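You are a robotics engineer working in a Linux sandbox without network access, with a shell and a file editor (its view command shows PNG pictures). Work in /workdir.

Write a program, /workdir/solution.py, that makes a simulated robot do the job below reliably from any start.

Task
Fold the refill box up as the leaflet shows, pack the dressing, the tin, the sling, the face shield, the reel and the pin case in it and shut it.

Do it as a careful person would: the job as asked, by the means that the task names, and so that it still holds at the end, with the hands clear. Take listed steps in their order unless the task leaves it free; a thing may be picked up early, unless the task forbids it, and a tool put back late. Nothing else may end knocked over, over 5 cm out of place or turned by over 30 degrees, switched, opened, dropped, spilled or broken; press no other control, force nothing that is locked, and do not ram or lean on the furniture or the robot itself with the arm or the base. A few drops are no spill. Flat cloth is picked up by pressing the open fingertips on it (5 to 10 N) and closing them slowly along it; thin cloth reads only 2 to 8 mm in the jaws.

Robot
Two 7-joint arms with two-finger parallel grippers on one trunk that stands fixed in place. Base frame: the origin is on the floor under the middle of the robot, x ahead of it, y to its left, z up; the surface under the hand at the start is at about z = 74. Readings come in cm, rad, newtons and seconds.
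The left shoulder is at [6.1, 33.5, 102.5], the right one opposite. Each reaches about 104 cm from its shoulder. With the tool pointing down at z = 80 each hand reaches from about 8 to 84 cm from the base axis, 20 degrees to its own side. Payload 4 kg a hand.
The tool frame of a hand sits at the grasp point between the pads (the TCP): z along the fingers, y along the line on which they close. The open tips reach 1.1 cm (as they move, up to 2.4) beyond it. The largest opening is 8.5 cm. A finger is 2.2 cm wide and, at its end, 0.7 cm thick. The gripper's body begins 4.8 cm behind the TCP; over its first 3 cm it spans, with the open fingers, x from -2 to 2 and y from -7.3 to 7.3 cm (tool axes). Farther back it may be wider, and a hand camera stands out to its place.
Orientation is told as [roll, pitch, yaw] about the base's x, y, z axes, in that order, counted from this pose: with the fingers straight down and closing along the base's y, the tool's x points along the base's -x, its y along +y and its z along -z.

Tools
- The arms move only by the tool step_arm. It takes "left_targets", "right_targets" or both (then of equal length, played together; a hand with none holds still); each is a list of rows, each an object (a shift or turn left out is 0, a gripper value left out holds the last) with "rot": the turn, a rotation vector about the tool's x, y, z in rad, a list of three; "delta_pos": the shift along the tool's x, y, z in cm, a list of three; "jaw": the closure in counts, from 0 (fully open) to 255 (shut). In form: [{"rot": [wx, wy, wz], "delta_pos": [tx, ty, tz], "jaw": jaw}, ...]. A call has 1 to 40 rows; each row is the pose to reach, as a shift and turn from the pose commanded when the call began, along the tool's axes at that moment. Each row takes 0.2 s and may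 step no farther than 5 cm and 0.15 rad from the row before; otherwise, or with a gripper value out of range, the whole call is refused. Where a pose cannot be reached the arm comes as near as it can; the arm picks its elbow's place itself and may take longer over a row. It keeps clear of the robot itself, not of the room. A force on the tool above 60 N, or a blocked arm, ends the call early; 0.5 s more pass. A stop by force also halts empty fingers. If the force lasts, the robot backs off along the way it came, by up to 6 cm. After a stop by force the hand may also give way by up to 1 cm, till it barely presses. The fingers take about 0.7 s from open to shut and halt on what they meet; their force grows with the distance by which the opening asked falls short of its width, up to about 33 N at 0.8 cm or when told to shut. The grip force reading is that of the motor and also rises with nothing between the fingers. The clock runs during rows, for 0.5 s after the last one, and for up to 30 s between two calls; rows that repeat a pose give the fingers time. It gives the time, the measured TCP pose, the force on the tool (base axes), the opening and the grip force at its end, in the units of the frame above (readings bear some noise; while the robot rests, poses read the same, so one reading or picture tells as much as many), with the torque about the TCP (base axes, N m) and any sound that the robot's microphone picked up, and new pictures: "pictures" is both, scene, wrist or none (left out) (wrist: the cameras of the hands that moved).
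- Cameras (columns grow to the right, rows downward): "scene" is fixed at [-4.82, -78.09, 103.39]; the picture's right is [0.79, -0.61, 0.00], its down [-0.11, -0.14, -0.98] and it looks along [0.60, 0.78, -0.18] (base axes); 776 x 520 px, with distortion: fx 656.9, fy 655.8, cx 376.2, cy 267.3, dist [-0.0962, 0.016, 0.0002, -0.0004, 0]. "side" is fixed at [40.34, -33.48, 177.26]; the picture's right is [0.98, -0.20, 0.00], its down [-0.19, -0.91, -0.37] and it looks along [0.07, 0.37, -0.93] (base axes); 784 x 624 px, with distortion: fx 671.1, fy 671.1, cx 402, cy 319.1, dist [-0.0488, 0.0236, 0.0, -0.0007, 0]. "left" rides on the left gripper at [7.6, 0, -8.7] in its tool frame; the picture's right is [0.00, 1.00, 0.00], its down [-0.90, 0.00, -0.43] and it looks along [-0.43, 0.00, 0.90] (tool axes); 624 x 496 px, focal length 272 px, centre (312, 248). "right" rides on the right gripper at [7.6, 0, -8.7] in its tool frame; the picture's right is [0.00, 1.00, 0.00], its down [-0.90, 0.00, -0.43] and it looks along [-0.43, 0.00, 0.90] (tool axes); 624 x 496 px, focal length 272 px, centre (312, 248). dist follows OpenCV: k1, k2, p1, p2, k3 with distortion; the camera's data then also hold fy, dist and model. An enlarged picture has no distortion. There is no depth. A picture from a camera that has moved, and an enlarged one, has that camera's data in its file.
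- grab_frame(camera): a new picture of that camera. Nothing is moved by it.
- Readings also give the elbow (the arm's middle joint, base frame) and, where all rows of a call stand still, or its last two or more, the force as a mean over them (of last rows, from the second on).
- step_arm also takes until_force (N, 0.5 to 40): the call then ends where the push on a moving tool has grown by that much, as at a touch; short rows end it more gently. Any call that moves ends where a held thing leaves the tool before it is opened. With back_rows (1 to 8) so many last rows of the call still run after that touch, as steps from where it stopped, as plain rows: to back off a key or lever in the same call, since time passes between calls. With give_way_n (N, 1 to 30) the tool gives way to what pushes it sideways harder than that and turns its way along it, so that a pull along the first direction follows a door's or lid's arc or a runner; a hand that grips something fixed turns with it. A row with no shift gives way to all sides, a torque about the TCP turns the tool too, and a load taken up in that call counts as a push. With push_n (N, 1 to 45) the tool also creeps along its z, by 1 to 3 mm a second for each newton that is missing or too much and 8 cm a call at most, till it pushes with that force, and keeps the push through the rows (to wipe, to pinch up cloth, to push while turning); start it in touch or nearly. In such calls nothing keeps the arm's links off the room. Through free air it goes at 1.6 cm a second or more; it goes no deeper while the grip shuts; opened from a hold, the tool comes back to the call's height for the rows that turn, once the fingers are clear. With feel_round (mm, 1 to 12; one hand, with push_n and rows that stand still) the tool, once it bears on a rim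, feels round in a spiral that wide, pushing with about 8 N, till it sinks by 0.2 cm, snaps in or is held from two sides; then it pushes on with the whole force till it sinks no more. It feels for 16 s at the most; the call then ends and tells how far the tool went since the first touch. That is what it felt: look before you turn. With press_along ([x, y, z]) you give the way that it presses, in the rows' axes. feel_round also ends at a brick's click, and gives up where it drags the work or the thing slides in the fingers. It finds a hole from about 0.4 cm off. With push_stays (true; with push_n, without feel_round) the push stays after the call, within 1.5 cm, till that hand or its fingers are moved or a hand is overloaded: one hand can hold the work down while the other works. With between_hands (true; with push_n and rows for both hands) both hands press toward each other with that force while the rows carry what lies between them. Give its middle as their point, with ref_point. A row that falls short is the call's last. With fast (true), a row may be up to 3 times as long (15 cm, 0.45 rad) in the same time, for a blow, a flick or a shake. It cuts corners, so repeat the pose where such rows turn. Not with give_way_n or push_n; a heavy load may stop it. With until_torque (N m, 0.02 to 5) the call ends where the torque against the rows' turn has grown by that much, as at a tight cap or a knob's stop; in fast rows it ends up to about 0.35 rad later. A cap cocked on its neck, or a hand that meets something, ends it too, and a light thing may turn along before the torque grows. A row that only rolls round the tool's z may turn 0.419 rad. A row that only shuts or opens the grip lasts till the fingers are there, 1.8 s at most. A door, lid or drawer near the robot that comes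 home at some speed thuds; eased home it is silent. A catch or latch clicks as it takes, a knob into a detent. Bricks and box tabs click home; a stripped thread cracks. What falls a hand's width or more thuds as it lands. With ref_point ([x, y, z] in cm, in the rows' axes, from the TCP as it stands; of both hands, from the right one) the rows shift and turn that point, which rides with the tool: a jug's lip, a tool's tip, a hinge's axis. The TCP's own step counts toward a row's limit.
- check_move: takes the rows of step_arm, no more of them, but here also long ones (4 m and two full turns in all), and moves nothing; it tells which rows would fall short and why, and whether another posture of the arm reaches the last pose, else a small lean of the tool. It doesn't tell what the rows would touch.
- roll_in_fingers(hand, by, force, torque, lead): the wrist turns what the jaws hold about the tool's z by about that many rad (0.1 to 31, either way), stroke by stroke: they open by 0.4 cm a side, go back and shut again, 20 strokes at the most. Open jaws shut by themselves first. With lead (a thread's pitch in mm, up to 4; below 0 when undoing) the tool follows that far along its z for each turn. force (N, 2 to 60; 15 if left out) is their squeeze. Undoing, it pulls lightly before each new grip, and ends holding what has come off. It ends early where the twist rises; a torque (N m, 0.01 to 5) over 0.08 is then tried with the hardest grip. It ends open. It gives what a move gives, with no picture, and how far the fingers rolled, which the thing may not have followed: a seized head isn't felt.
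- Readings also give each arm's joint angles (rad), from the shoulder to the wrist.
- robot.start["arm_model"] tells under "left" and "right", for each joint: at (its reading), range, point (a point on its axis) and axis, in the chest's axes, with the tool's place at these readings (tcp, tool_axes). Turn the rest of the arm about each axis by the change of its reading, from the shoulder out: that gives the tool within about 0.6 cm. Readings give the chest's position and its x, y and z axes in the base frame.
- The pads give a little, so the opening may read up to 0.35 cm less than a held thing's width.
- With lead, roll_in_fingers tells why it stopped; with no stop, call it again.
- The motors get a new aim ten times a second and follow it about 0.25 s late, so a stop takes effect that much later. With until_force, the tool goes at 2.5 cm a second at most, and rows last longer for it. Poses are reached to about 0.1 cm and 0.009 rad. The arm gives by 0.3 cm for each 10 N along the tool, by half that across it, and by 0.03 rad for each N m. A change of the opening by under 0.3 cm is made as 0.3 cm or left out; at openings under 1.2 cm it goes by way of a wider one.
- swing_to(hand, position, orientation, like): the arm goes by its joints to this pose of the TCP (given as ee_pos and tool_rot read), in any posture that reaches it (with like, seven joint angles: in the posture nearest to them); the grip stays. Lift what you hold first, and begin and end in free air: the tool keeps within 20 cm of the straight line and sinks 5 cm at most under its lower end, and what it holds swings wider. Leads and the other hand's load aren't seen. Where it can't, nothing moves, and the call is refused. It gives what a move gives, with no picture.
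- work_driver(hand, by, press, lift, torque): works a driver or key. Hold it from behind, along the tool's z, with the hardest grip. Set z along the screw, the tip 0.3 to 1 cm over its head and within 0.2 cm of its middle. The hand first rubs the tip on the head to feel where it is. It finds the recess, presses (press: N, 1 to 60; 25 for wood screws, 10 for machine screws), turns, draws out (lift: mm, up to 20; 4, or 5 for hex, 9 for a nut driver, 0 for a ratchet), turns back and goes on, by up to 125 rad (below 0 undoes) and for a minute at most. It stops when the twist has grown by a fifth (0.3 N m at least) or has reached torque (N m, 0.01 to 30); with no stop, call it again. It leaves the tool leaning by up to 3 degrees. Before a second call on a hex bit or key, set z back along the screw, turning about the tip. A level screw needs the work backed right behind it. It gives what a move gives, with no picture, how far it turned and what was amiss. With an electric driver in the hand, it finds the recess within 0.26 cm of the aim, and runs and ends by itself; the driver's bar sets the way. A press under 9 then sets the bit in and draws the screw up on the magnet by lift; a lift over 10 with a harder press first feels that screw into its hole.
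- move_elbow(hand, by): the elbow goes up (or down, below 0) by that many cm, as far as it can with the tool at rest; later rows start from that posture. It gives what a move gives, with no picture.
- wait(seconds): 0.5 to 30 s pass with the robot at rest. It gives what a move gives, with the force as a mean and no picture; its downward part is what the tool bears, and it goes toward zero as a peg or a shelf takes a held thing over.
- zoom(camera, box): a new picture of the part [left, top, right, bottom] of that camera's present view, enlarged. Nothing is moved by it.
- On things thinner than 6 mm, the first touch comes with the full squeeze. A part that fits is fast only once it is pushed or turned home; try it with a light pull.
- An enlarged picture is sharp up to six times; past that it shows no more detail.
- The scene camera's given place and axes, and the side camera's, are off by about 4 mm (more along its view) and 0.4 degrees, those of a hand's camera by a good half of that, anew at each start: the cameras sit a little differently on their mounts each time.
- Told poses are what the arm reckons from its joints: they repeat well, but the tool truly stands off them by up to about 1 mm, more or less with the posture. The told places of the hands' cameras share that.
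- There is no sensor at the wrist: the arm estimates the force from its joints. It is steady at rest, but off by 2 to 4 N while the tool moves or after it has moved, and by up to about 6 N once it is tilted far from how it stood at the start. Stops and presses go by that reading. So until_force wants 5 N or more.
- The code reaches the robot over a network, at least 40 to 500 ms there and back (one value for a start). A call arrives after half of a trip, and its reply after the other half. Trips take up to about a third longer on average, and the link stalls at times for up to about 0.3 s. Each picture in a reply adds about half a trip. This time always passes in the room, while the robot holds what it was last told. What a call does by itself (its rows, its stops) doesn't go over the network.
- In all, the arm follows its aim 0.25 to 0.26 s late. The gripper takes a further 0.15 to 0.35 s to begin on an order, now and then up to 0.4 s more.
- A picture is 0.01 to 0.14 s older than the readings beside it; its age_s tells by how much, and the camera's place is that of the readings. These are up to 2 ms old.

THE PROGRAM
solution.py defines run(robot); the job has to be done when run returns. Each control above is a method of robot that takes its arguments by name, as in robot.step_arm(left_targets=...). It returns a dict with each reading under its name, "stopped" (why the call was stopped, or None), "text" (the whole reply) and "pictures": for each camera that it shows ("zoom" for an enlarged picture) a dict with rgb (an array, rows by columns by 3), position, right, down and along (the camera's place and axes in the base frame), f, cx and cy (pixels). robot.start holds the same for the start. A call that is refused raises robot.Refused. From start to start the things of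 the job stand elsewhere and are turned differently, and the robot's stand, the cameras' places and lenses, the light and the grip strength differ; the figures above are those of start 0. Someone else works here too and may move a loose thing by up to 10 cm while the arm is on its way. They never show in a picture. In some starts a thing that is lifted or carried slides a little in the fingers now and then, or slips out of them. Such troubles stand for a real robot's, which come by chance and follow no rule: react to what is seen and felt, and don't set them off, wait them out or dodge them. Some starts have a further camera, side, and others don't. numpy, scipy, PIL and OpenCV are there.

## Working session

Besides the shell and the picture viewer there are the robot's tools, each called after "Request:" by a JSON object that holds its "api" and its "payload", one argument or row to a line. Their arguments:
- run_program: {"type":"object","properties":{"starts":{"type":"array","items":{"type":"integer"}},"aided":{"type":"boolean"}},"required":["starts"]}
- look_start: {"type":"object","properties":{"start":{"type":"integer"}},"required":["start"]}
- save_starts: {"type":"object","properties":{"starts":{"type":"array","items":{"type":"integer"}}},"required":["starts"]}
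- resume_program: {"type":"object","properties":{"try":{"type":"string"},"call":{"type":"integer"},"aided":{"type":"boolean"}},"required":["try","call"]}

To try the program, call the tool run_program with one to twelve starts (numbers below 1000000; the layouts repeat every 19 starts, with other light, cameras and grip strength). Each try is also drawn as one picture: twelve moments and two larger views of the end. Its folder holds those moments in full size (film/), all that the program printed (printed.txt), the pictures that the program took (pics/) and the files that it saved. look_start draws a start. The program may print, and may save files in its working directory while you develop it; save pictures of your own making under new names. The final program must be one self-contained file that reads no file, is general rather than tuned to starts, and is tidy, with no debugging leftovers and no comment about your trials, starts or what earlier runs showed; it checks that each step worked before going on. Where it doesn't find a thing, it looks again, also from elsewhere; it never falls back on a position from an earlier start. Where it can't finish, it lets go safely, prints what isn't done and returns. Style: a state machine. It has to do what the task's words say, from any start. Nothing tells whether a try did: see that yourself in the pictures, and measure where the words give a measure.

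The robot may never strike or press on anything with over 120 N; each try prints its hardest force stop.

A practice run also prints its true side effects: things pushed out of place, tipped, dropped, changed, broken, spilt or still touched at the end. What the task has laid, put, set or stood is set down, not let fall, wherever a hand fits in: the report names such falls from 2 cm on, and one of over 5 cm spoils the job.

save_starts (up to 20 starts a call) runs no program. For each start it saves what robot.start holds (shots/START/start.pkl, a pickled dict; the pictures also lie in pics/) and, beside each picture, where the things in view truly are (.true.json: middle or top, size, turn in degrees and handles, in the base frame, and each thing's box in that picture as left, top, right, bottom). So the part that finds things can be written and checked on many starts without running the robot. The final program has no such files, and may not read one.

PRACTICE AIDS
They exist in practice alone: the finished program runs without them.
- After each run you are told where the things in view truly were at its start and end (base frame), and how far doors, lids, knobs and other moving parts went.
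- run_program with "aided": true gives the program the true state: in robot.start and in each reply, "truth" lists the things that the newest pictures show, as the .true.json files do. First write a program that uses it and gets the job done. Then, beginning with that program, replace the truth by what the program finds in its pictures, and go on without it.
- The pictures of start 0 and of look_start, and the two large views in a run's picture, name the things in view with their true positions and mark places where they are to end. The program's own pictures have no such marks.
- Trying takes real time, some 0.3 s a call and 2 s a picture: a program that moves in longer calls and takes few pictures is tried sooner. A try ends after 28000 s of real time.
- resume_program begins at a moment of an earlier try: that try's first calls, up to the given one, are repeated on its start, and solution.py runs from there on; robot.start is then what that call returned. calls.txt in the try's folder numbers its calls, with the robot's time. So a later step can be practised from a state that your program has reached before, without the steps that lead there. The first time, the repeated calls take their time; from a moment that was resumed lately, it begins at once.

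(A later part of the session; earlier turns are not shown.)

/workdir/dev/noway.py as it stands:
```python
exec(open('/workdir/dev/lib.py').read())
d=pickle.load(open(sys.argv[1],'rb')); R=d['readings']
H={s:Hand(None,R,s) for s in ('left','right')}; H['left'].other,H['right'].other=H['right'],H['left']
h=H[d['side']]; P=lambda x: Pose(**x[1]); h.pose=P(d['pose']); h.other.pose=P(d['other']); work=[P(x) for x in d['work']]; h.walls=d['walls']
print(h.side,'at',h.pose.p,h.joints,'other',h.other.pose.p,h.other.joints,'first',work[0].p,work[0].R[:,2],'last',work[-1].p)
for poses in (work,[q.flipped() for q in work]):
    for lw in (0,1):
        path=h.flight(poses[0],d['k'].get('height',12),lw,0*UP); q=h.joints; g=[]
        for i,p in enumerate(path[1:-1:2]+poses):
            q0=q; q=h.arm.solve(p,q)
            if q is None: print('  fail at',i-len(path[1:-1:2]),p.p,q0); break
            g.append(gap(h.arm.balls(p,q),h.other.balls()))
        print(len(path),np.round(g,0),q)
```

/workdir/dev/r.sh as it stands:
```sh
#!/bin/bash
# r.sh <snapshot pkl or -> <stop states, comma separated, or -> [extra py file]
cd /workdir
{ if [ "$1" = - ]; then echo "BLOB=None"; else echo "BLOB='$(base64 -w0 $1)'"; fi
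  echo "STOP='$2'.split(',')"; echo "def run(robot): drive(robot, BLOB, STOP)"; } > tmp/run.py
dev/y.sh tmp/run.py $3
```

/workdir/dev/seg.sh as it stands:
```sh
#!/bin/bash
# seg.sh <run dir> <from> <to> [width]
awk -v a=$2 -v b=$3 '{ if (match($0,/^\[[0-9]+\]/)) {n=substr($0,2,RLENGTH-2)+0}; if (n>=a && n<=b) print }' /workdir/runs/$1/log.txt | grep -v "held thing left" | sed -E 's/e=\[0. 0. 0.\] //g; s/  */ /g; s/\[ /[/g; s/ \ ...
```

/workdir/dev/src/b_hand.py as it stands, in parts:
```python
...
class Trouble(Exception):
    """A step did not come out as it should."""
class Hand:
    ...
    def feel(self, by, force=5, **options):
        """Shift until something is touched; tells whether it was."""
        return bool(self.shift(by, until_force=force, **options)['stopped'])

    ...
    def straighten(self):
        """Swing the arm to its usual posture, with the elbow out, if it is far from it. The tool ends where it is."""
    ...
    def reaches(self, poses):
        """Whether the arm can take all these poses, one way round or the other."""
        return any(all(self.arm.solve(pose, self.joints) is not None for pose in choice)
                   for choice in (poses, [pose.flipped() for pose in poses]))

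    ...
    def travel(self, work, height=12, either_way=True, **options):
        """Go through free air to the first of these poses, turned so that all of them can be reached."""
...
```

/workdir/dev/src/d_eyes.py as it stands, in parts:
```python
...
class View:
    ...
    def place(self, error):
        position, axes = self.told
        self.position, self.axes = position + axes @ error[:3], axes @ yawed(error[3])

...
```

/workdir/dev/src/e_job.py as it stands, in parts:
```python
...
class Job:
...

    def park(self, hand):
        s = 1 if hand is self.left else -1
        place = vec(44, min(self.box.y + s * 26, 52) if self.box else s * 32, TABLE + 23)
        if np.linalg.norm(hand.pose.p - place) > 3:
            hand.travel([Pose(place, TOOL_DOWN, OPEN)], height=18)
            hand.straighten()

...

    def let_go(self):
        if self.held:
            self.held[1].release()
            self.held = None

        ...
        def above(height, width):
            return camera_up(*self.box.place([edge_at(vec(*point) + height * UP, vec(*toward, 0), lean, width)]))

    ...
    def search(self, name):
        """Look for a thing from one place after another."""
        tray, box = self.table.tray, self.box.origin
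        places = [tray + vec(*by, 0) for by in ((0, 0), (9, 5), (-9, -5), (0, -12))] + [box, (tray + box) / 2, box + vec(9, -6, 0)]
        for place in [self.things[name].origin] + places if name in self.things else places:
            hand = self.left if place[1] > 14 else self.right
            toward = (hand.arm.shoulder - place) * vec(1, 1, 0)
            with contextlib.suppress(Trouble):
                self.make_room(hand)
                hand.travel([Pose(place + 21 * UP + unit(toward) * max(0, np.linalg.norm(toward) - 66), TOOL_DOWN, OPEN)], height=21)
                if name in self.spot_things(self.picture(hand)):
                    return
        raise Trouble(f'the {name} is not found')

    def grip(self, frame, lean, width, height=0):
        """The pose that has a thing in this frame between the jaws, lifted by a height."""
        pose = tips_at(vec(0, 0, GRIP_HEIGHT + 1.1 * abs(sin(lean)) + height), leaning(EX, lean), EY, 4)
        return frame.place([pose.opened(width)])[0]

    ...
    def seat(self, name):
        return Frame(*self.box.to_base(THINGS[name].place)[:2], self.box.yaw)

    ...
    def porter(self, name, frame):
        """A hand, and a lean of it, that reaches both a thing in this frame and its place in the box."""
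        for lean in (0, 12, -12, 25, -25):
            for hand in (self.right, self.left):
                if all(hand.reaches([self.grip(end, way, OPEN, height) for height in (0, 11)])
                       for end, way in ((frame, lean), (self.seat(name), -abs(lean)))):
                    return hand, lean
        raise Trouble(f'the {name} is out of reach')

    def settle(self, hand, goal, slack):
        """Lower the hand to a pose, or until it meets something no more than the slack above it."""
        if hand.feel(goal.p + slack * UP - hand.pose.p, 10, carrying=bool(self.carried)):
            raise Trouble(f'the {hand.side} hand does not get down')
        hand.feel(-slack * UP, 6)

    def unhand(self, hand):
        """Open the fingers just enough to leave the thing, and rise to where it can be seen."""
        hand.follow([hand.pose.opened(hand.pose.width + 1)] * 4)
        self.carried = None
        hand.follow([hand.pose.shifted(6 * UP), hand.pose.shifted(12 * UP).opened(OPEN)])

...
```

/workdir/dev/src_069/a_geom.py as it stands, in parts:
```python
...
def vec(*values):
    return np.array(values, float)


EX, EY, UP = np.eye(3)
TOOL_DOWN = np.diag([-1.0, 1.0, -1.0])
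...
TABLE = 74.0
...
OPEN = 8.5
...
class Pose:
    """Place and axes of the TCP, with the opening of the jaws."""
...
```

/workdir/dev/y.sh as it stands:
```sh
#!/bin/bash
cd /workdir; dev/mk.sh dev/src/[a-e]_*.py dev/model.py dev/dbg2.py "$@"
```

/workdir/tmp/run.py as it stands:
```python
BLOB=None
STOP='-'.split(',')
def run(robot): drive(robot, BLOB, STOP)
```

```bash
cd /workdir; dev/g.sh 070 | cut -c1-140; ls runs/070_start5/noway*; python3 dev/noway.py $(ls runs/070_start5/noway* | head -1); dev/seg.sh 070_start5 226 275 130
```

```text
== runs/070_start5
[236] TROUBLE pick: the dressing is not between the fingers 
[236] STATE recover t=428 FW=89 IW=91 LF=51 WT=88 box=47.9,17.9,0 
[280] TROUBLE pick: no free way for the left hand 
[280] STATE recover t=500 BW=36 FW=89 LF=51 WT=88 box=47.9,17.6,0 
[286] TROUBLE pick: no free way for the left hand 
[286] STATE recover t=508 FW=89 IW=91 LS=89 RS=89 WT=88 box=47.9,17.6,0 
[292] TROUBLE pick: no free way for the left hand 
[292] STATE recover t=517 FW=89 IW=91 LS=89 RS=89 WT=88 box=47.9,17.6,0 
[348] TROUBLE pick: no free way for the left hand 
[348] STATE recover t=608 BW=36 LF=51 WT=88 box=47.9,17.5,-1 
[354] TROUBLE pick: no free way for the left hand 
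[354] STATE recover t=615 FW=89 IW=91 LS=89 RS=89 WT=88 box=47.9,17.5,-1 
[360] TROUBLE pick: no free way for the left hand 
[360] STATE recover t=623 FW=89 IW=91 LS=89 RS=89 WT=88 box=47.9,17.5,-1 
[366] TROUBLE pick: no free way for the left hand 
[366] TROUBLE Not done: packing the sling, shutting the box 
[366] STATE end t=631 FW=89 IW=91 LS=89 RS=89 WT=88 box=47.9,17.5,-1 
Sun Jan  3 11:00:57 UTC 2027
runs/070_start5/noway280.pkl
runs/070_start5/noway286.pkl
runs/070_start5/noway292.pkl
runs/070_start5/noway348.pkl
runs/070_start5/noway354.pkl
runs/070_start5/noway360.pkl
runs/070_start5/noway366.pkl
left at [44.04 43.69 97.06] [-1.02  0.5  -1.08  1.75  0.47  1.18  2.94] other [44.   -8.65 97.  ] [-0.12  0.7  -1.19  1.57  0.66  1.33  1.98] first [ 48.33 -12.13  88.3 ] [ 0.  0. -1.] last [ 48.33 -12.13  77.3 ]
23 [35. 30. 25. 18. 11.  6.  2.  1. -3. -5. -7. -7. -7.] [ 0.75  1.01 -0.15  1.14  0.15  1.01 -0.72]
  fail at -8 [45.72 21.85 93.63] [-0.66  1.02 -1.7   1.79  1.    1.56  2.99]
25 [35. 31. 27. 23.] None
14 [33. 24. 15.  6. -0. -6. -6. -5.] [ 0.5   1.13 -0.75  1.12  0.75  1.15  2.09]
  fail at -2 [48.13 -9.53 88.71] [ 0.92  0.77  0.32  1.23 -0.24  1.17 -2.98]
45 [36. 34. 32. 27. 24. 21. 19. 17. 17. 14. 11.  9.  7.  5.  2. -1. -1. -2. -4. -5.] None
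[226] STATE pick FW=89 IW=91 LS=89 LF=51 RS=89 WT=88 box=47.9,17.9,0
[227] travel/travel |r e=[0.04 0.02 0.01] F=[1.1 2. -0.9] w=8.52 z=20.20 FW=89 LF=51 WT=88 box=47.9,17.9,0
[228] THINGS dres=[0.1 0. 0.6] tin=[0. -0.2 0.3] slin=[0.1 -0.1 0.2] face=[0.2 -0.3 0.4] reel=[-0. -0.1 0.] pin =[-0. -0.2 0.2]
[229] travel/travel |r e=[-0.01 0.06 0.01] F=[0.4 0.2 0.] w=8.52 z=13.21 FW=89 IW=91 LF=51 WT=88 box=47.9,17.9,0
[230] THINGS dres=[0.1 -0.1 0.5] tin=[0. -0.1 0.3] slin=[0. -0.1 0.2] face=[0.1 -0.3 0.4] reel=[-0. -0.1 0.] pin =[0. -0.1 0.6]
[231] travel/travel |r e=[-0.02 0.03 0.01] F=[2.1 -0.5 1.8] w=6.12 z=6.93 FW=89 IW=91 LF=51 WT=88 box=47.9,17.9,0
[232] feel/shift |r e=[-0.04 0.1 0.25] F=[1.2 0.7 7.4] w=6.20 g=2 z=2.19 FW=89 IW=91 LF=51 WT=88 box=47.9,17.9,0
[233] feel/shift |r F=[1.3 0.6 4.] w=6.16 g=1 z=2.19 FW=89 IW=91 LF=51 WT=88 box=47.9,17.9,0
[234] step/pick |r e=[0.21 -0.1 0.29] F=[1. 0.1 7.5] w=4.60 g=1 z=2.17 FW=89 IW=91 LF=51 WT=88 box=47.9,17.9,0
[235] step/pick |r e=[0.16 -0.21 0.37] F=[0.4 -1.3 8.4] w=4.20 g=2 z=2.19 FW=89 IW=91 LF=51 WT=88 box=47.9,17.9,0
[236] step/pick |r e=[0.24 -0.11 0.43] F=[1.8 -1.1 8.6] w=3.76 g=1 z=2.20 FW=89 IW=91 LF=51 WT=88 box=47.9,17.9,0
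TROUBLE pick: the dressing is not between the fingers
[236] STATE recover FW=89 IW=91 LF=51 WT=88 box=47.9,17.9,0
[237] recover/clear_hands |r e=[-0.19 -0.05 -0.47] F=[2.5 1.1 -0.8] w=5.04 z=14.43 FW=89 IW=91 LF=51 WT=88 box=47.9,17.9,0
[238] travel/travel |r e=[0.09 -0.02 -0.01] F=[1.6 0.8 0.4] w=8.52 z=21.87 FW=89 LF=51 WT=88 box=47.9,17.9,0
[239] travel/travel |l e=[-0.06 0.08 0.07] F=[-0.8 1. 2.1] w=8.52 z=22.96 LF=51 RS=89 WT=88 box=47.9,17.9,0
[241] travel/travel |l e=[-0.13 0.12 0.03] F=[0.9 -0.6 1.6] w=8.52 z=22.92 BW=37 LF=51 box=47.9,17.9,0
[243] travel/travel |l e=[-0.1 0.03 0.1] F=[-0.5 0. -0.6] w=8.52 z=23.00 FW=89 IW=91 LS=89 RS=89 WT=88 box=47.9,17.9,0
[244] LOOK [48. 17.7 -0.5] err [0.1 -0.2 -0.5] 0.99 2505 back wall=36(37) lid=1(0)
[244] STATE pick FW=89 IW=91 LS=89 RS=89 WT=88 box=47.9,17.9,0
[245] travel/travel |l e=[0.03 -0.02 0.07] F=[1.3 0.5 1.3] w=8.52 z=21.96 BW=37 FW=89 LF=51 WT=88 box=47.9,17.9,0
[246] travel/travel |r e=[0.06 0. -0.01] F=[1.5 1.1 0.8] w=8.52 z=20.19 BW=37 LF=51 WT=88 box=47.9,17.9,0
[247] THINGS dres=[0.2 -0. 0.2] tin=[0. -0.1 0.8] slin=[0.1 -0.1 0.2] face=[0.2 -0.3 0.2] reel=[-0. -0.1 0.] pin =[-0. -0.1 0.7]
[248] travel/travel |r e=[0.03 -0.07 0.08] F=[1.4 -0.2 -0.3] w=8.52 z=13.28 FW=89 IW=91 LF=51 WT=88 box=47.9,17.9,0
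[249] THINGS dres=[0.1 -0.1 -0.5] tin=[0.1 -0.1 0.7] slin=[0. -0.1 0.] face=[0.1 -0.3 0.4] reel=[0. -0.1 0.] pin =[-0. -0.1 0.4]
[250] travel/travel |r e=[-0. -0.02 0.03] F=[1.3 -0.2 2.3] w=6.12 z=6.96 FW=89 IW=91 LF=51 WT=88 box=47.9,17.9,0
[251] feel/shift |r e=[-0.01 -0.06 0.01] F=[1.7 0.9 2.3] w=6.12 z=1.94 FW=89 IW=91 LF=51 WT=88 box=47.9,17.9,0
[252] feel/shift |r e=[-0.02 -0.03 0.04] F=[1.1 0.4 2.] w=6.12 z=1.47 FW=89 IW=91 LF=51 WT=88 box=47.9,17.9,0
[253] step/pick |r e=[-0.02 -0.03 0.05] F=[1.1 0.4 2.] w=4.64 z=1.19 FW=89 IW=91 LF=51 WT=88 box=47.9,17.9,0
[254] step/pick |r e=[-0.02 -0.03 0.06] F=[1.1 0.4 2.] w=4.39 g=19 z=1.16 FW=89 IW=91 LF=51 WT=88 box=47.9,17.9,0
[254] STATE put FW=89 IW=91 LF=51 WT=88 box=47.9,17.9,0
[255] put/shift |r e=[0.03 -0.05 -0.03] F=[1.4 0.6 -0.7] w=4.39 g=18 z=7.27 FW=89 IW=91 LF=51 WT=88 box=47.9,17.9,0
[256] travel/travel |r e=[0.08 -0.05 0.04] F=[1.7 0.7 -0.6] w=4.39 g=18 z=7.34 BW=37 FW=89 IW=91 LS=89 LF=51 WT=88 box=47.9,17.9,0
[257] LOOK [48.07 17.58 -0.5] err [0.17 -0.32 -0.5] 0.97 535
[258] step/put |r e=[-0.03 -0.01 0.02] F=[1.8 0.9 -0.4] w=4.39 g=18 z=7.32 BW=37 FW=89 IW=91 LS=89 LF=51 WT=88 box=47.9,17.9,0
[259] feel/shift |r e=[-0.01 0.04 -0.05] F=[2.2 1.2 1.] w=4.39 g=19 z=1.85 BW=37 FW=89 IW=91 LS=89 LF=51 WT=88 box=47.9,17.9,0
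[260] feel/shift |r F=[1.6 2.2 1.1] w=4.39 g=18 z=1.08 BW=37 FW=89 IW=91 LS=89 LF=51 WT=88 box=47.9,17.9,0
[261] put/unhand |r e=[0. 0. 0.01] F=[1.7 2. 0.7] w=5.12 z=1.21 BW=37 FW=89 IW=91 LS=89 LF=51 WT=88 box=47.9,17.8,0
[262] put/unhand |r e=[-0.05 -0.02 0.] F=[1.1 0.9 0.5] w=8.52 z=14.19 FW=89 IW=91 LS=89 LF=51 WT=88 box=47.9,17.8,0
[263] LOOK [48.05 17.5 -0.19] err [0.15 -0.3 -0.19] 1.00 749
[263] THINGS dres=[-0. -0.1 -1.] tin=[0.1 -0.1 0.2]
[263] STATE pick FW=89 IW=91 LS=89 LF=51 WT=88 box=47.9,17.8,0
[264] travel/travel |r e=[-0.02 0. 0.01] F=[0.8 1.7 0.1] w=8.52 z=13.19 FW=89 IW=91 LF=51 WT=88 box=47.9,17.8,0
[265] THINGS dres=[-0. -0.1 -0.5] tin=[0.1 -0.1 -0.9] reel=[0. -0.1 0.] pin =[-0. -0.1 0.3]
[266] travel/travel |r e=[-0.01 -0.04 0.] F=[1.3 0.6 -0.4] w=5.72 z=6.83 FW=89 IW=91 LF=51 WT=88 box=47.9,17.8,0
[267] feel/shift |r e=[-0.02 0. -0.03] F=[0.5 0.6 2.6] w=5.72 z=1.80 FW=89 IW=91 LF=51 WT=88 box=47.9,17.8,0
[268] feel/shift |r e=[0.03 0.01 0.] F=[0.1 0.2 2.] w=5.72 z=1.33 FW=89 IW=91 LF=51 WT=88 box=47.9,17.8,0
[269] step/pick |r e=[0.02 0. 0.] F=[0.1 0.3 2.] w=4.20 z=1.07 FW=89 IW=91 LF=51 WT=88 box=47.9,17.8,0
[270] step/pick |r e=[0.02 0. 0.01] F=[0.1 0.2 2.1] w=4.00 g=18 z=1.05 FW=89 IW=91 LF=51 WT=88 box=47.9,17.8,0
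[270] STATE put FW=89 IW=91 LF=51 WT=88 box=47.9,17.8,0
[271] put/shift |r e=[-0.01 0.03 0.1] F=[1.2 0.4 -1.8] w=4.00 g=18 z=7.34 FW=89 IW=91 LF=51 WT=88 box=47.9,17.8,0
[272] travel/travel |r e=[-0.02 0.02 -0.01] F=[0.6 0.1 0.1] w=4.00 g=19 z=7.24 FW=89 IW=91 LF=51 RS=89 WT=88 box=47.9,17.8,0
[273] LOOK [47.95 17.5 -0.19] err [0.05 -0.3 -0.19] 1.00 607
[274] step/put |r e=[-0.01 0.04 0.] F=[1.2 -0.5 0.1] w=4.00 g=19 z=7.24 FW=89 IW=91 LS=89 LF=51 RS=89 WT=88 box=47.9,17.8,0
[275] feel/shift |r e=[-0. -0.01 -0.05] F=[1.5 0.1 2.] w=4.00 g=19 z=1.80 FW=89 IW=91 LS=89 LF=51 RS=89 WT=88 box=47.9,17.8,0
```

```bash
cd /workdir && cat > dev/ed.py <<'P'
class Ed:
    def __init__(s,n): import glob; s.p=glob.glob(f'/workdir/dev/src/{n}_*.py')[0] if len(n)==1 else n; s.s=open(s.p).read()
    def rep(s,a,b,n=1):
        assert a in s.s,a
        s.s=s.s.replace(a,b,n); s.save(); return s
    def between(s,a,b,new):
        i=s.s.index(a); j=s.s.index(b,i); s.s=s.s[:i]+new+s.s[j:]; s.save(); return s
    def save(s): open(s.p,'w').write(s.s)
P
python3 - <<'P'
exec(open('/workdir/dev/ed.py').read())
e=Ed('e')
e.between("    def park(self, hand):","    def let_go",'''    def park(self, hand, *places):
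        """Take a hand to its own side, clear of the box and of these places."""
        s = 1 if hand is self.left else -1
        aside = max(s * place[1] for place in (self.box.origin, *places)) + 26 if self.box else 32
        rest = vec(44, s * min(aside, 52), TABLE + 23)
        if np.linalg.norm(hand.pose.p - rest) > 3:
            hand.travel([Pose(rest, TOOL_DOWN, OPEN)], height=18)
            hand.straighten()

    def make_room(self, hand, place):
        """Park the other hand, unless it is clear of the box and of this place already."""
        s = 1 if hand is self.right else -1
        if min(s * (hand.other.pose.p[1] - y) for y in (place[1], self.box.y)) < 24:
            self.park(hand.other, place)

''')
e.rep("""                self.make_room(hand)
                hand.travel([Pose(place""","""                self.make_room(hand, place)
                hand.travel([Pose(place""")
e.rep("""            self.make_room(hand)
            hand.travel([self.grip(aim""","""            self.make_room(hand, aim.origin)
            hand.travel([self.grip(aim""")
e.rep("""        self.make_room(hand)
        hand.travel([Pose(self.box""","""        self.make_room(hand, self.box.origin)
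        hand.travel([Pose(self.box""")
e.between("        for lean in (0, 12, -12, 25, -25):","        raise Trouble(f'the {name} is out of reach')",'''        for leans, hand in itertools.product(((0, 12, -12), (25, -25)), (self.right, self.left)):
            for lean in leans:
                if all(hand.reaches([self.grip(end, way, OPEN, height) for height in (0, 12)])
                       for end, way in ((frame, lean), (self.seat(name), -abs(lean)))):
                    return hand, lean
''')
e.between("        if hand.feel(goal.p + slack * UP","    def unhand",'''        above = goal.p + slack * UP
        blocked = hand.feel(above - hand.pose.p, 10, carrying=bool(self.carried))
        if blocked or hand.feel(-slack * UP, 6) and hand.pose.p[2] > above[2] + 0.15:
            raise Trouble(f'the {hand.side} hand does not get down')

''')
P
dev/r.sh - - && echo ok
```

```text
ok
```

Request:
{"api": "run_program", "payload": {
  "starts": [5,6,18,8,9,11],
  "aided": true
}}

```text
start 5: the program ran to its end; ended at 740 s after 408 calls; force stops 0; side effects: none; picture: runs/071_start5/film.png
truly, at the start (base frame, cm): refill box middle [46.8, 22.5, 74.1], turned -16.0 degrees; dressing middle [50.6, -3.7, 75.3], turned -14.0 degrees; refill box inside top [46.8, 22.7, 74.3], turned -16.0 degrees; tin middle [41.5, -1.1, 75.3], turned -21.0 degrees; sling middle [48.3, -12.0, 75.4], turned -11.0 degrees; face shield middle [45.9, -20.2, 75.3], turned -19.0 degrees; reel middle [39.2, -9.4, 75.2], turned -18.0 degrees; pin case middle [36.9, -17.7, 75.2], turned -15.0 degrees; refill box right side middle [59.4, 19.0, 74.1], turned to 0.0 degrees (shut 90.0, open 0.0); refill box front wall middle [44.0, 12.8, 74.1], turned to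 -0.0 degrees (shut 90.0, open 0.0); refill box right front ear middle [56.6, 9.1, 74.1], turned to -0.0 degrees (shut 90.0, open 0.0); refill box wall top middle [43.3, 10.1, 74.1], turned to -0.0 degrees (shut 90.0, open 0.0); refill tray middle [43.7, -10.7, 74.6], turned -16.0 degrees; refill box back wall middle [49.5, 32.3, 74.1], turned to -0.0 degrees (shut 90.0, open 0.0); refill box inner wall middle [42.5, 7.4, 74.1], turned to -0.0 degrees (shut 90.0, open 0.0); refill box right back ear middle [62.1, 28.7, 74.1], turned to 0.0 degrees (shut 90.0, open 0.0)
truly, at the end (base frame, cm): refill box middle [47.1, 8.3, 74.1], turned -11.0 degrees; dressing middle [40.9, 7.4, 75.2], turned -10.0 degrees; refill box inside top [47.1, 8.5, 74.3], turned -11.0 degrees; tin middle [47.7, 5.5, 75.2], turned -9.0 degrees; sling middle [53.8, 11.0, 75.3], turned -11.0 degrees; face shield middle [47.4, 11.9, 75.2], turned -11.0 degrees; reel middle [54.0, 4.9, 75.1], turned -26.0 degrees; pin case middle [41.7, 13.7, 75.1], turned -11.0 degrees; refill box lid flap middle [50.7, 26.7, 91.3], turned to 51.9 degrees (shut 90.0, open 0.0); refill box left lid wing middle [39.9, 23.9, 84.8], turned to 93.9 degrees (shut 90.0, open 0.0); refill box lid middle [50.0, 23.3, 83.5], turned to 10.7 degrees (shut 90.0, open 0.0); refill box wall top middle [45.7, 1.1, 79.1], turned to 87.2 degrees (shut 90.0, open 0.0); refill box front wall middle [45.6, 0.8, 76.6], turned to 89.4 degrees (shut 90.0, open 0.0); refill box inner wall middle [45.8, 1.5, 76.7], turned to 91.9 degrees (shut 90.0, open 0.0); refill box left back ear middle [40.7, 17.1, 76.6], turned to 88.3 degrees (shut 90.0, open 0.0); refill box right lid wing middle [59.7, 20.0, 84.8], turned to 93.4 degrees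 (shut 90.0, open 0.0)
truly, parts that move: refill box right side turns from 90 (shut) to 0 (open) degrees: 0 at the start, 0 to 92 on the way, 89 at the end; refill box front wall turns from 90 (shut) to 0 (open) degrees: -0 at the start, -0 to 90.6 on the way, 89.4 at the end; refill box right front ear turns from 90 (shut) to 0 (open) degrees: -0 at the start, -0 to 172 on the way, 89.6 at the end; refill box wall top turns from 90 (shut) to 0 (open) degrees: -0 at the start, -0 to 89.3 on the way, 87.2 at the end; refill box back wall turns from 90 (shut) to 0 (open) degrees: -0 at the start, -0.1 to 90.5 on the way, 44.5 at the end; refill box inner wall turns from 90 (shut) to 0 (open) degrees: -0 at the start, -0 to 154.3 on the way, 91.9 at the end; refill box right back ear turns from 90 (shut) to 0 (open) degrees: 0 at the start, 0 to 172 on the way, 88.2 at the end; refill box left front ear turns from 90 (shut) to 0 (open) degrees: -0 at the start, -0 to 172 on the way, 89.6 at the end
check_lid: the box is not to be seen as it should be
recover: the box is not to be seen as it should be
recover: the box is not to be seen as it should be
recover: the box is not to be seen as it should be
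recover: the box is not to be seen as it should be
recover: the box is not to be seen as it should be
recover: the box is not to be seen as it should be
recover: the box is not to be seen as it should be
recover: the box is not to be seen as it should be
Not done: shutting the box

start 6: the program ran to its end; ended at 427 s after 265 calls; force stops 0; side effects: none; picture: runs/071_start6/film.png
truly, at the start (base frame, cm): refill box middle [59.9, 40.0, 74.1], turned 1.0 degrees; dressing middle [43.3, -9.2, 75.3], turned 142.0 degrees; refill box inside top [59.9, 40.2, 74.3], turned 1.0 degrees; tin middle [50.4, -15.2, 75.3], turned 135.0 degrees; sling middle [48.8, -2.6, 75.4], turned 145.0 degrees; face shield middle [54.3, 4.0, 75.3], turned 137.0 degrees; reel middle [56.0, -8.7, 75.2], turned 138.0 degrees; pin case middle [61.5, -2.1, 75.2], turned 141.0 degrees; refill tray middle [52.4, -5.6, 74.6], turned 140.0 degrees; refill box left front ear middle [47.1, 29.5, 74.1], turned to -0.0 degrees (shut 90.0, open 0.0); refill box inner wall middle [60.3, 24.4, 74.1], turned to -0.0 degrees (shut 90.0, open 0.0); refill box wall top middle [60.2, 27.1, 74.1], turned to -0.0 degrees (shut 90.0, open 0.0); refill box front wall middle [60.2, 29.9, 74.1], turned to -0.0 degrees (shut 90.0, open 0.0); refill box left side middle [46.8, 39.8, 74.1], turned to 0.0 degrees (shut 90.0, open 0.0)
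truly, at the end (base frame, cm): refill box middle [56.3, 31.6, 74.2], turned -1.0 degrees; dressing middle [43.3, -9.2, 75.3], turned 142.0 degrees; refill box inside top [56.4, 31.8, 74.3], turned -1.0 degrees; tin middle [50.4, -15.2, 75.3], turned 135.0 degrees; sling middle [48.8, -2.6, 75.4], turned 145.0 degrees; face shield middle [54.3, 4.0, 75.3], turned 137.0 degrees; reel middle [56.0, -8.7, 75.2], turned 138.0 degrees; pin case middle [61.5, -2.1, 75.2], turned 141.0 degrees; refill box inner wall middle [56.1, 16.3, 75.5], turned to 20.5 degrees (shut 90.0, open 0.0); refill box wall top middle [56.2, 18.7, 74.2], turned to 10.0 degrees (shut 90.0, open 0.0); refill box right back ear middle [69.6, 38.8, 76.9], turned to 88.4 degrees (shut 90.0, open 0.0); refill box front wall middle [56.2, 21.5, 74.2], turned to 0.1 degrees (shut 90.0, open 0.0); refill box back wall middle [56.5, 41.7, 74.2], turned to -0.0 degrees (shut 90.0, open 0.0); refill box right side middle [69.5, 31.4, 74.2], turned to 0.0 degrees (shut 90.0, open 0.0); refill box left front ear middle [43.1, 24.4, 77.1], turned to 87.9 degrees (shut 90.0, open 0.0); refill box right front ear middle [69.3, 24.0, 77.1], turned to 87.9 degrees (shut 90.0, open 0.0)
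truly, parts that move: refill box left front ear turns from 90 (shut) to 0 (open) degrees: -0 at the start, -0 to 172 on the way, 87.9 at the end; refill box inner wall turns from 90 (shut) to 0 (open) degrees: -0 at the start, -0 to 47.1 on the way, 20.5 at the end; refill box wall top turns from 90 (shut) to 0 (open) degrees: -0 at the start, -0 to 26.9 on the way, 10 at the end; refill box front wall turns from 90 (shut) to 0 (open) degrees: -0 at the start, -0 to 1.6 on the way, 0.1 at the end; refill box left side turns from 90 (shut) to 0 (open) degrees: 0 at the start, 0 to 0.1 on the way, 0 at the end; refill box right front ear turns from 90 (shut) to 0 (open) degrees: -0 at the start, -0 to 172 on the way, 87.9 at the end; refill box right side turns from 90 (shut) to 0 (open) degrees: 0 at the start, 0 to 0 on the way, 0 at the end; refill box right lid wing turns from 90 (shut) to 0 (open) degrees: 0 at the start, 0 to 0 on the way, 0 at the end
crease_inner_wall: no free way for the right hand
crease_inner_wall: no free way for the right hand
crease_inner_wall: no free way for the right hand
crease_inner_wall: no free way for the right hand
crease_inner_wall: no free way for the right hand
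crease_inner_wall: no free way for the right hand
crease_inner_wall: no free way for the right hand
crease_inner_wall: no free way for the right hand
Not done: folding the box up, packing the dressing, packing the tin, packing the sling, packing the face shield, packing the reel, packing the pin case, shutting the box

start 18: the program ran to its end; ended at 868 s after 413 calls; force stops 0; side effects: none; picture: runs/071_start18/film.png
truly, at the start (base frame, cm): refill box middle [48.2, 36.1, 74.1], turned -36.0 degrees; dressing middle [62.7, -6.4, 75.3], turned -98.0 degrees; refill box inside top [48.3, 36.2, 74.3], turned -36.0 degrees; tin middle [64.4, 2.9, 75.3], turned -105.0 degrees; sling middle [54.2, -4.9, 75.4], turned -95.0 degrees; face shield middle [45.8, -3.3, 75.3], turned -103.0 degrees; reel middle [55.9, 4.4, 75.2], turned -102.0 degrees; pin case middle [47.4, 5.9, 75.2], turned -99.0 degrees; refill tray middle [55.1, -0.2, 74.6], turned -100.0 degrees; refill box front wall middle [42.3, 27.9, 74.1], turned to -0.0 degrees (shut 90.0, open 0.0); refill box wall top middle [40.6, 25.6, 74.1], turned to -0.0 degrees (shut 90.0, open 0.0); refill box right side middle [58.8, 28.3, 74.1], turned to 0.0 degrees (shut 90.0, open 0.0); refill box right front ear middle [52.8, 20.1, 74.1], turned to -0.0 degrees (shut 90.0, open 0.0); refill box inner wall middle [39.0, 23.4, 74.1], turned to -0.0 degrees (shut 90.0, open 0.0); refill box back wall middle [54.2, 44.2, 74.1], turned to -0.0 degrees (shut 90.0, open 0.0); refill box left side middle [37.6, 43.8, 74.1], turned to 0.0 degrees (shut 90.0, open 0.0)
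truly, at the end (base frame, cm): refill box middle [48.4, 23.2, 74.1], turned 1.0 degrees; dressing middle [42.6, 20.5, 75.2], turned -180.0 degrees; refill box inside top [48.4, 23.3, 74.3], turned 1.0 degrees; tin middle [49.6, 20.2, 75.2], turned -179.0 degrees; sling middle [54.3, 26.7, 75.3], turned -179.0 degrees; face shield middle [48.1, 26.2, 75.2], turned 1.0 degrees; reel middle [55.7, 20.5, 75.1], turned -101.0 degrees; pin case middle [42.0, 26.7, 75.1], turned -179.0 degrees; refill tray middle [55.1, -0.2, 74.6], turned -100.0 degrees; refill box wall top middle [48.5, 15.8, 79.1], turned to 87.3 degrees (shut 90.0, open 0.0); refill box back wall middle [48.3, 30.9, 76.6], turned to 87.6 degrees (shut 90.0, open 0.0); refill box left front ear middle [40.8, 15.7, 76.6], turned to 89.6 degrees (shut 90.0, open 0.0); refill box front wall middle [48.5, 15.5, 76.6], turned to 89.4 degrees (shut 90.0, open 0.0); refill box left back ear middle [40.4, 30.4, 76.6], turned to 89.6 degrees (shut 90.0, open 0.0); refill box inner wall middle [48.5, 16.2, 76.7], turned to 91.9 degrees (shut 90.0, open 0.0); refill box lid flap middle [48.5, 16.6, 76.6], turned to 85.5 degrees (shut 90.0, open 0.0)
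truly, parts that move: refill box front wall turns from 90 (shut) to 0 (open) degrees: -0 at the start, -0 to 90.6 on the way, 89.4 at the end; refill box wall top turns from 90 (shut) to 0 (open) degrees: -0 at the start, -0 to 89.3 on the way, 87.3 at the end; refill box right side turns from 90 (shut) to 0 (open) degrees: 0 at the start, 0 to 92 on the way, 89.5 at the end; refill box right front ear turns from 90 (shut) to 0 (open) degrees: -0 at the start, -0 to 172 on the way, 89.6 at the end; refill box inner wall turns from 90 (shut) to 0 (open) degrees: -0 at the start, -0 to 152 on the way, 91.9 at the end; refill box back wall turns from 90 (shut) to 0 (open) degrees: -0 at the start, -0.1 to 90.5 on the way, 87.6 at the end; refill box left side turns from 90 (shut) to 0 (open) degrees: 0 at the start, 0 to 92 on the way, 89.1 at the end; refill box right back ear turns from 90 (shut) to 0 (open) degrees: 0 at the start, 0 to 172 on the way, 89.6 at the end
crease_inner_wall: the inner wall stands at 24 degrees

start 8: the program ran to its end; ended at 404 s after 223 calls; force stops 0; side effects: none; picture: runs/071_start8/film.png
truly, at the start (base frame, cm): refill box middle [65.3, 18.0, 74.1], turned -20.0 degrees; dressing middle [74.8, -18.3, 75.3], turned -61.0 degrees; refill box inside top [65.3, 18.2, 74.3], turned -20.0 degrees; tin middle [70.5, -9.9, 75.3], turned -68.0 degrees; sling middle [67.1, -22.2, 75.4], turned -58.0 degrees; face shield middle [59.5, -26.1, 75.3], turned -66.0 degrees; reel middle [62.9, -13.8, 75.2], turned -65.0 degrees; pin case middle [55.2, -17.7, 75.2], turned -62.0 degrees; refill box left side middle [53.0, 22.5, 74.1], turned to 0.0 degrees (shut 90.0, open 0.0); refill box left front ear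 middle [49.4, 12.9, 74.1], turned to -0.0 degrees (shut 90.0, open 0.0); refill box front wall middle [61.8, 8.5, 74.1], turned to -0.0 degrees (shut 90.0, open 0.0); refill box left back ear middle [56.5, 32.0, 74.1], turned to 0.0 degrees (shut 90.0, open 0.0); refill box wall top middle [60.8, 5.9, 74.1], turned to -0.0 degrees (shut 90.0, open 0.0); refill box inner wall middle [59.9, 3.3, 74.1], turned to -0.0 degrees (shut 90.0, open 0.0); refill box back wall middle [68.8, 27.5, 74.1], turned to -0.0 degrees (shut 90.0, open 0.0); refill box left lid wing middle [60.9, 41.0, 74.1], turned to 0.0 degrees (shut 90.0, open 0.0)
truly, at the end (base frame, cm): refill box middle [55.7, 16.7, 74.2], turned 4.0 degrees; dressing middle [74.8, -18.3, 75.3], turned -61.0 degrees; refill box inside top [55.7, 16.9, 74.3], turned 4.0 degrees; tin middle [70.5, -9.9, 75.3], turned -68.0 degrees; sling middle [67.1, -22.2, 75.4], turned -58.0 degrees; face shield middle [59.5, -26.1, 75.3], turned -66.0 degrees; reel middle [62.9, -13.8, 75.2], turned -65.0 degrees; pin case middle [55.2, -17.7, 75.2], turned -62.0 degrees; refill box left front ear middle [48.4, 8.9, 76.6], turned to 89.6 degrees (shut 90.0, open 0.0); refill box wall top middle [56.1, 9.4, 79.1], turned to 88.7 degrees (shut 90.0, open 0.0); refill box inner wall middle [56.1, 9.7, 76.7], turned to 90.5 degrees (shut 90.0, open 0.0); refill box front wall middle [56.2, 9.0, 76.6], turned to 89.4 degrees (shut 90.0, open 0.0); refill box left side middle [45.0, 16.0, 76.6], turned to 89.1 degrees (shut 90.0, open 0.0); refill box right front ear middle [63.9, 9.9, 76.6], turned to 89.6 degrees (shut 90.0, open 0.0); refill box right side middle [66.3, 17.4, 76.6], turned to 89.1 degrees (shut 90.0, open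 0.0); refill box left back ear middle [47.3, 23.6, 76.6], turned to 88.1 degrees (shut 90.0, open 0.0)
truly, parts that move: refill box left side turns from 90 (shut) to 0 (open) degrees: 0 at the start, 0 to 92 on the way, 89.1 at the end; refill box left front ear turns from 90 (shut) to 0 (open) degrees: -0 at the start, -0 to 172 on the way, 89.6 at the end; refill box front wall turns from 90 (shut) to 0 (open) degrees: -0 at the start, -0 to 90.7 on the way, 89.4 at the end; refill box left back ear turns from 90 (shut) to 0 (open) degrees: 0 at the start, 0 to 172 on the way, 88.1 at the end; refill box wall top turns from 90 (shut) to 0 (open) degrees: -0 at the start, -0 to 90 on the way, 88.7 at the end; refill box inner wall turns from 90 (shut) to 0 (open) degrees: -0 at the start, -0 to 154.1 on the way, 90.5 at the end; refill box back wall turns from 90 (shut) to 0 (open) degrees: -0 at the start, -0 to -0 on the way, 0 at the end; refill box left lid wing turns from 90 (shut) to 0 (open) degrees: 0 at the start, 0 to 0 on the way, 0 at the end
crease_inner_wall: the inner wall stands at 22 degrees
press_tabs: the left hand fell short
recover: the right hand fell short
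recover: the right hand fell short
recover: the right hand fell short
recover: the right hand fell short
recover: the right hand fell short
recover: the right hand fell short
recover: the right hand fell short
recover: the right hand fell short
Not done: folding the box up, packing the dressing, packing the tin, packing the sling, packing the face shield, packing the reel, packing the pin case, shutting the box

start 9: the program ran to its end; ended at 670 s after 368 calls; force stops 0; side effects: none; picture: runs/071_start9/film.png
truly, at the start (base frame, cm): refill box middle [38.7, 14.6, 74.1], turned -48.0 degrees; dressing middle [52.9, -14.2, 75.3], turned -6.0 degrees; refill box inside top [38.9, 14.7, 74.3], turned -48.0 degrees; tin middle [43.6, -12.8, 75.3], turned -13.0 degrees; sling middle [51.7, -22.7, 75.4], turned -3.0 degrees; face shield middle [50.4, -31.2, 75.3], turned -11.0 degrees; reel middle [42.4, -21.3, 75.2], turned -10.0 degrees; pin case middle [41.1, -29.8, 75.2], turned -7.0 degrees; refill box right back ear middle [55.0, 11.5, 74.1], turned to 0.0 degrees (shut 90.0, open 0.0); refill box back wall middle [46.3, 21.3, 74.1], turned to -0.0 degrees (shut 90.0, open 0.0); refill box right lid wing middle [61.7, 18.9, 74.1], turned to 0.0 degrees (shut 90.0, open 0.0); refill box right side middle [47.5, 4.8, 74.1], turned to 0.0 degrees (shut 90.0, open 0.0); refill box lid middle [53.5, 27.7, 74.1], turned to 0.0 degrees (shut 90.0, open 0.0); refill box lid flap middle [60.3, 33.8, 74.1], turned to 0.0 degrees (shut 90.0, open 0.0); refill box right front ear middle [39.8, -2.0, 74.1], turned to -0.0 degrees (shut 90.0, open 0.0); refill box left back ear middle [37.5, 31.0, 74.1], turned to 0.0 degrees (shut 90.0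, open 0.0)
truly, at the end (base frame, cm): refill box middle [47.6, 12.4, 74.1], turned 0.0 degrees; dressing middle [41.9, 9.7, 75.2], turned 0.0 degrees; refill box inside top [47.6, 12.6, 74.3], turned 0.0 degrees; tin middle [48.9, 9.3, 75.2], turned 1.0 degrees; sling middle [53.4, 15.3, 75.3], turned 1.0 degrees; face shield middle [47.4, 15.0, 75.2], turned -1.0 degrees; reel middle [54.9, 9.5, 75.1], turned -10.0 degrees; pin case middle [41.3, 15.6, 75.1], turned 0.0 degrees; refill tray middle [47.0, -22.0, 74.6], turned -8.0 degrees; refill box wall top middle [47.6, 5.0, 79.1], turned to 87.0 degrees (shut 90.0, open 0.0); refill box back wall middle [47.7, 20.1, 76.6], turned to 87.5 degrees (shut 90.0, open 0.0); refill box front wall middle [47.6, 4.7, 76.6], turned to 89.4 degrees (shut 90.0, open 0.0); refill box left back ear middle [39.7, 19.8, 76.6], turned to 89.6 degrees (shut 90.0, open 0.0); refill box left front ear middle [39.8, 5.1, 76.6], turned to 89.6 degrees (shut 90.0, open 0.0); refill box inner wall middle [47.6, 5.4, 76.7], turned to 92.7 degrees (shut 90.0, open 0.0); refill box lid flap middle [47.6, 5.8, 76.7], turned to 85.5 degrees (shut 90.0, open 0.0)
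truly, parts that move: refill box right back ear turns from 90 (shut) to 0 (open) degrees: 0 at the start, 0 to 172 on the way, 89.6 at the end; refill box back wall turns from 90 (shut) to 0 (open) degrees: -0 at the start, -0.1 to 90.5 on the way, 87.5 at the end; refill box right lid wing turns from 90 (shut) to 0 (open) degrees: 0 at the start, 0 to 172 on the way, 92.9 at the end; refill box right side turns from 90 (shut) to 0 (open) degrees: 0 at the start, 0 to 92 on the way, 89.4 at the end; refill box lid turns from 90 (shut) to 0 (open) degrees: 0 at the start, -0.1 to 93.6 on the way, 93.6 at the end; refill box lid flap turns from 90 (shut) to 0 (open) degrees: 0 at the start, 0 to 99.1 on the way, 85.5 at the end; refill box right front ear turns from 90 (shut) to 0 (open) degrees: -0 at the start, -0 to 172 on the way, 89.6 at the end; refill box left back ear turns from 90 (shut) to 0 (open) degrees: 0 at the start, 0 to 172 on the way, 89.6 at the end

start 11: the program ran to its end; ended at 766 s after 386 calls; force stops 0; side effects: none; picture: runs/071_start11/film.png
truly, at the start (base frame, cm): refill box middle [40.0, 17.2, 74.1], turned -86.0 degrees; dressing middle [48.3, -28.6, 75.3], turned -168.0 degrees; refill box inside top [40.2, 17.3, 74.3], turned -86.0 degrees; tin middle [57.5, -27.0, 75.3], turned -175.0 degrees; sling middle [46.8, -20.1, 75.4], turned -165.0 degrees; face shield middle [45.3, -11.6, 75.3], turned -173.0 degrees; reel middle [56.0, -18.5, 75.2], turned -172.0 degrees; pin case middle [54.5, -10.0, 75.2], turned -169.0 degrees; refill box back wall middle [50.1, 18.0, 74.1], turned to -0.0 degrees (shut 90.0, open 0.0); refill box right back ear middle [51.1, 5.0, 74.1], turned to 0.0 degrees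 (shut 90.0, open 0.0); refill tray middle [51.4, -19.3, 74.6], turned -170.0 degrees; refill box right lid wing middle [61.0, 6.7, 74.1], turned to 0.0 degrees (shut 90.0, open 0.0); refill box lid middle [59.7, 18.8, 74.1], turned to 0.0 degrees (shut 90.0, open 0.0); refill box right side middle [41.1, 4.2, 74.1], turned to 0.0 degrees (shut 90.0, open 0.0); refill box lid flap middle [68.8, 19.5, 74.1], turned to 0.0 degrees (shut 90.0, open 0.0); refill box left back ear middle [49.1, 31.1, 74.1], turned to 0.0 degrees (shut 90.0, open 0.0)
truly, at the end (base frame, cm): refill box middle [47.6, 12.1, 74.1], turned 0.0 degrees; dressing middle [41.7, 9.5, 75.2], turned -180.0 degrees; refill box inside top [47.6, 12.3, 74.3], turned 0.0 degrees; tin middle [48.7, 8.9, 75.2], turned -179.0 degrees; sling middle [53.3, 15.4, 75.3], turned -180.0 degrees; face shield middle [46.9, 14.9, 75.2], turned 180.0 degrees; reel middle [54.7, 9.3, 75.1], turned -171.0 degrees; pin case middle [41.2, 15.5, 75.1], turned 180.0 degrees; refill tray middle [51.4, -19.3, 74.6], turned -170.0 degrees; refill box wall top middle [47.6, 4.7, 79.1], turned to 87.4 degrees (shut 90.0, open 0.0); refill box back wall middle [47.6, 19.9, 76.6], turned to 87.5 degrees (shut 90.0, open 0.0); refill box front wall middle [47.6, 4.4, 76.6], turned to 89.4 degrees (shut 90.0, open 0.0); refill box left back ear middle [39.7, 19.5, 76.6], turned to 89.6 degrees (shut 90.0, open 0.0); refill box left front ear middle [39.8, 4.8, 76.6], turned to 89.6 degrees (shut 90.0, open 0.0); refill box inner wall middle [47.6, 5.1, 76.7], turned to 91.9 degrees (shut 90.0, open 0.0); refill box lid flap middle [47.6, 5.6, 76.8], turned to 86.1 degrees (shut 90.0, open 0.0)
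truly, parts that move: refill box back wall turns from 90 (shut) to 0 (open) degrees: -0 at the start, -0.1 to 90.5 on the way, 87.5 at the end; refill box right back ear turns from 90 (shut) to 0 (open) degrees: 0 at the start, 0 to 172 on the way, 89.6 at the end; refill box right lid wing turns from 90 (shut) to 0 (open) degrees: 0 at the start, 0 to 172 on the way, 93.8 at the end; refill box lid turns from 90 (shut) to 0 (open) degrees: 0 at the start, -0.1 to 93.5 on the way, 93.5 at the end; refill box right side turns from 90 (shut) to 0 (open) degrees: 0 at the start, 0 to 92 on the way, 89.4 at the end; refill box lid flap turns from 90 (shut) to 0 (open) degrees: 0 at the start, 0 to 99.2 on the way, 86.1 at the end; refill box left back ear turns from 90 (shut) to 0 (open) degrees: 0 at the start, 0 to 172 on the way, 89.6 at the end; refill box left lid wing turns from 90 (shut) to 0 (open) degrees: 0 at the start, -0.3 to 172 on the way, 93.9 at the end
pick: the sling is not between the fingers
```

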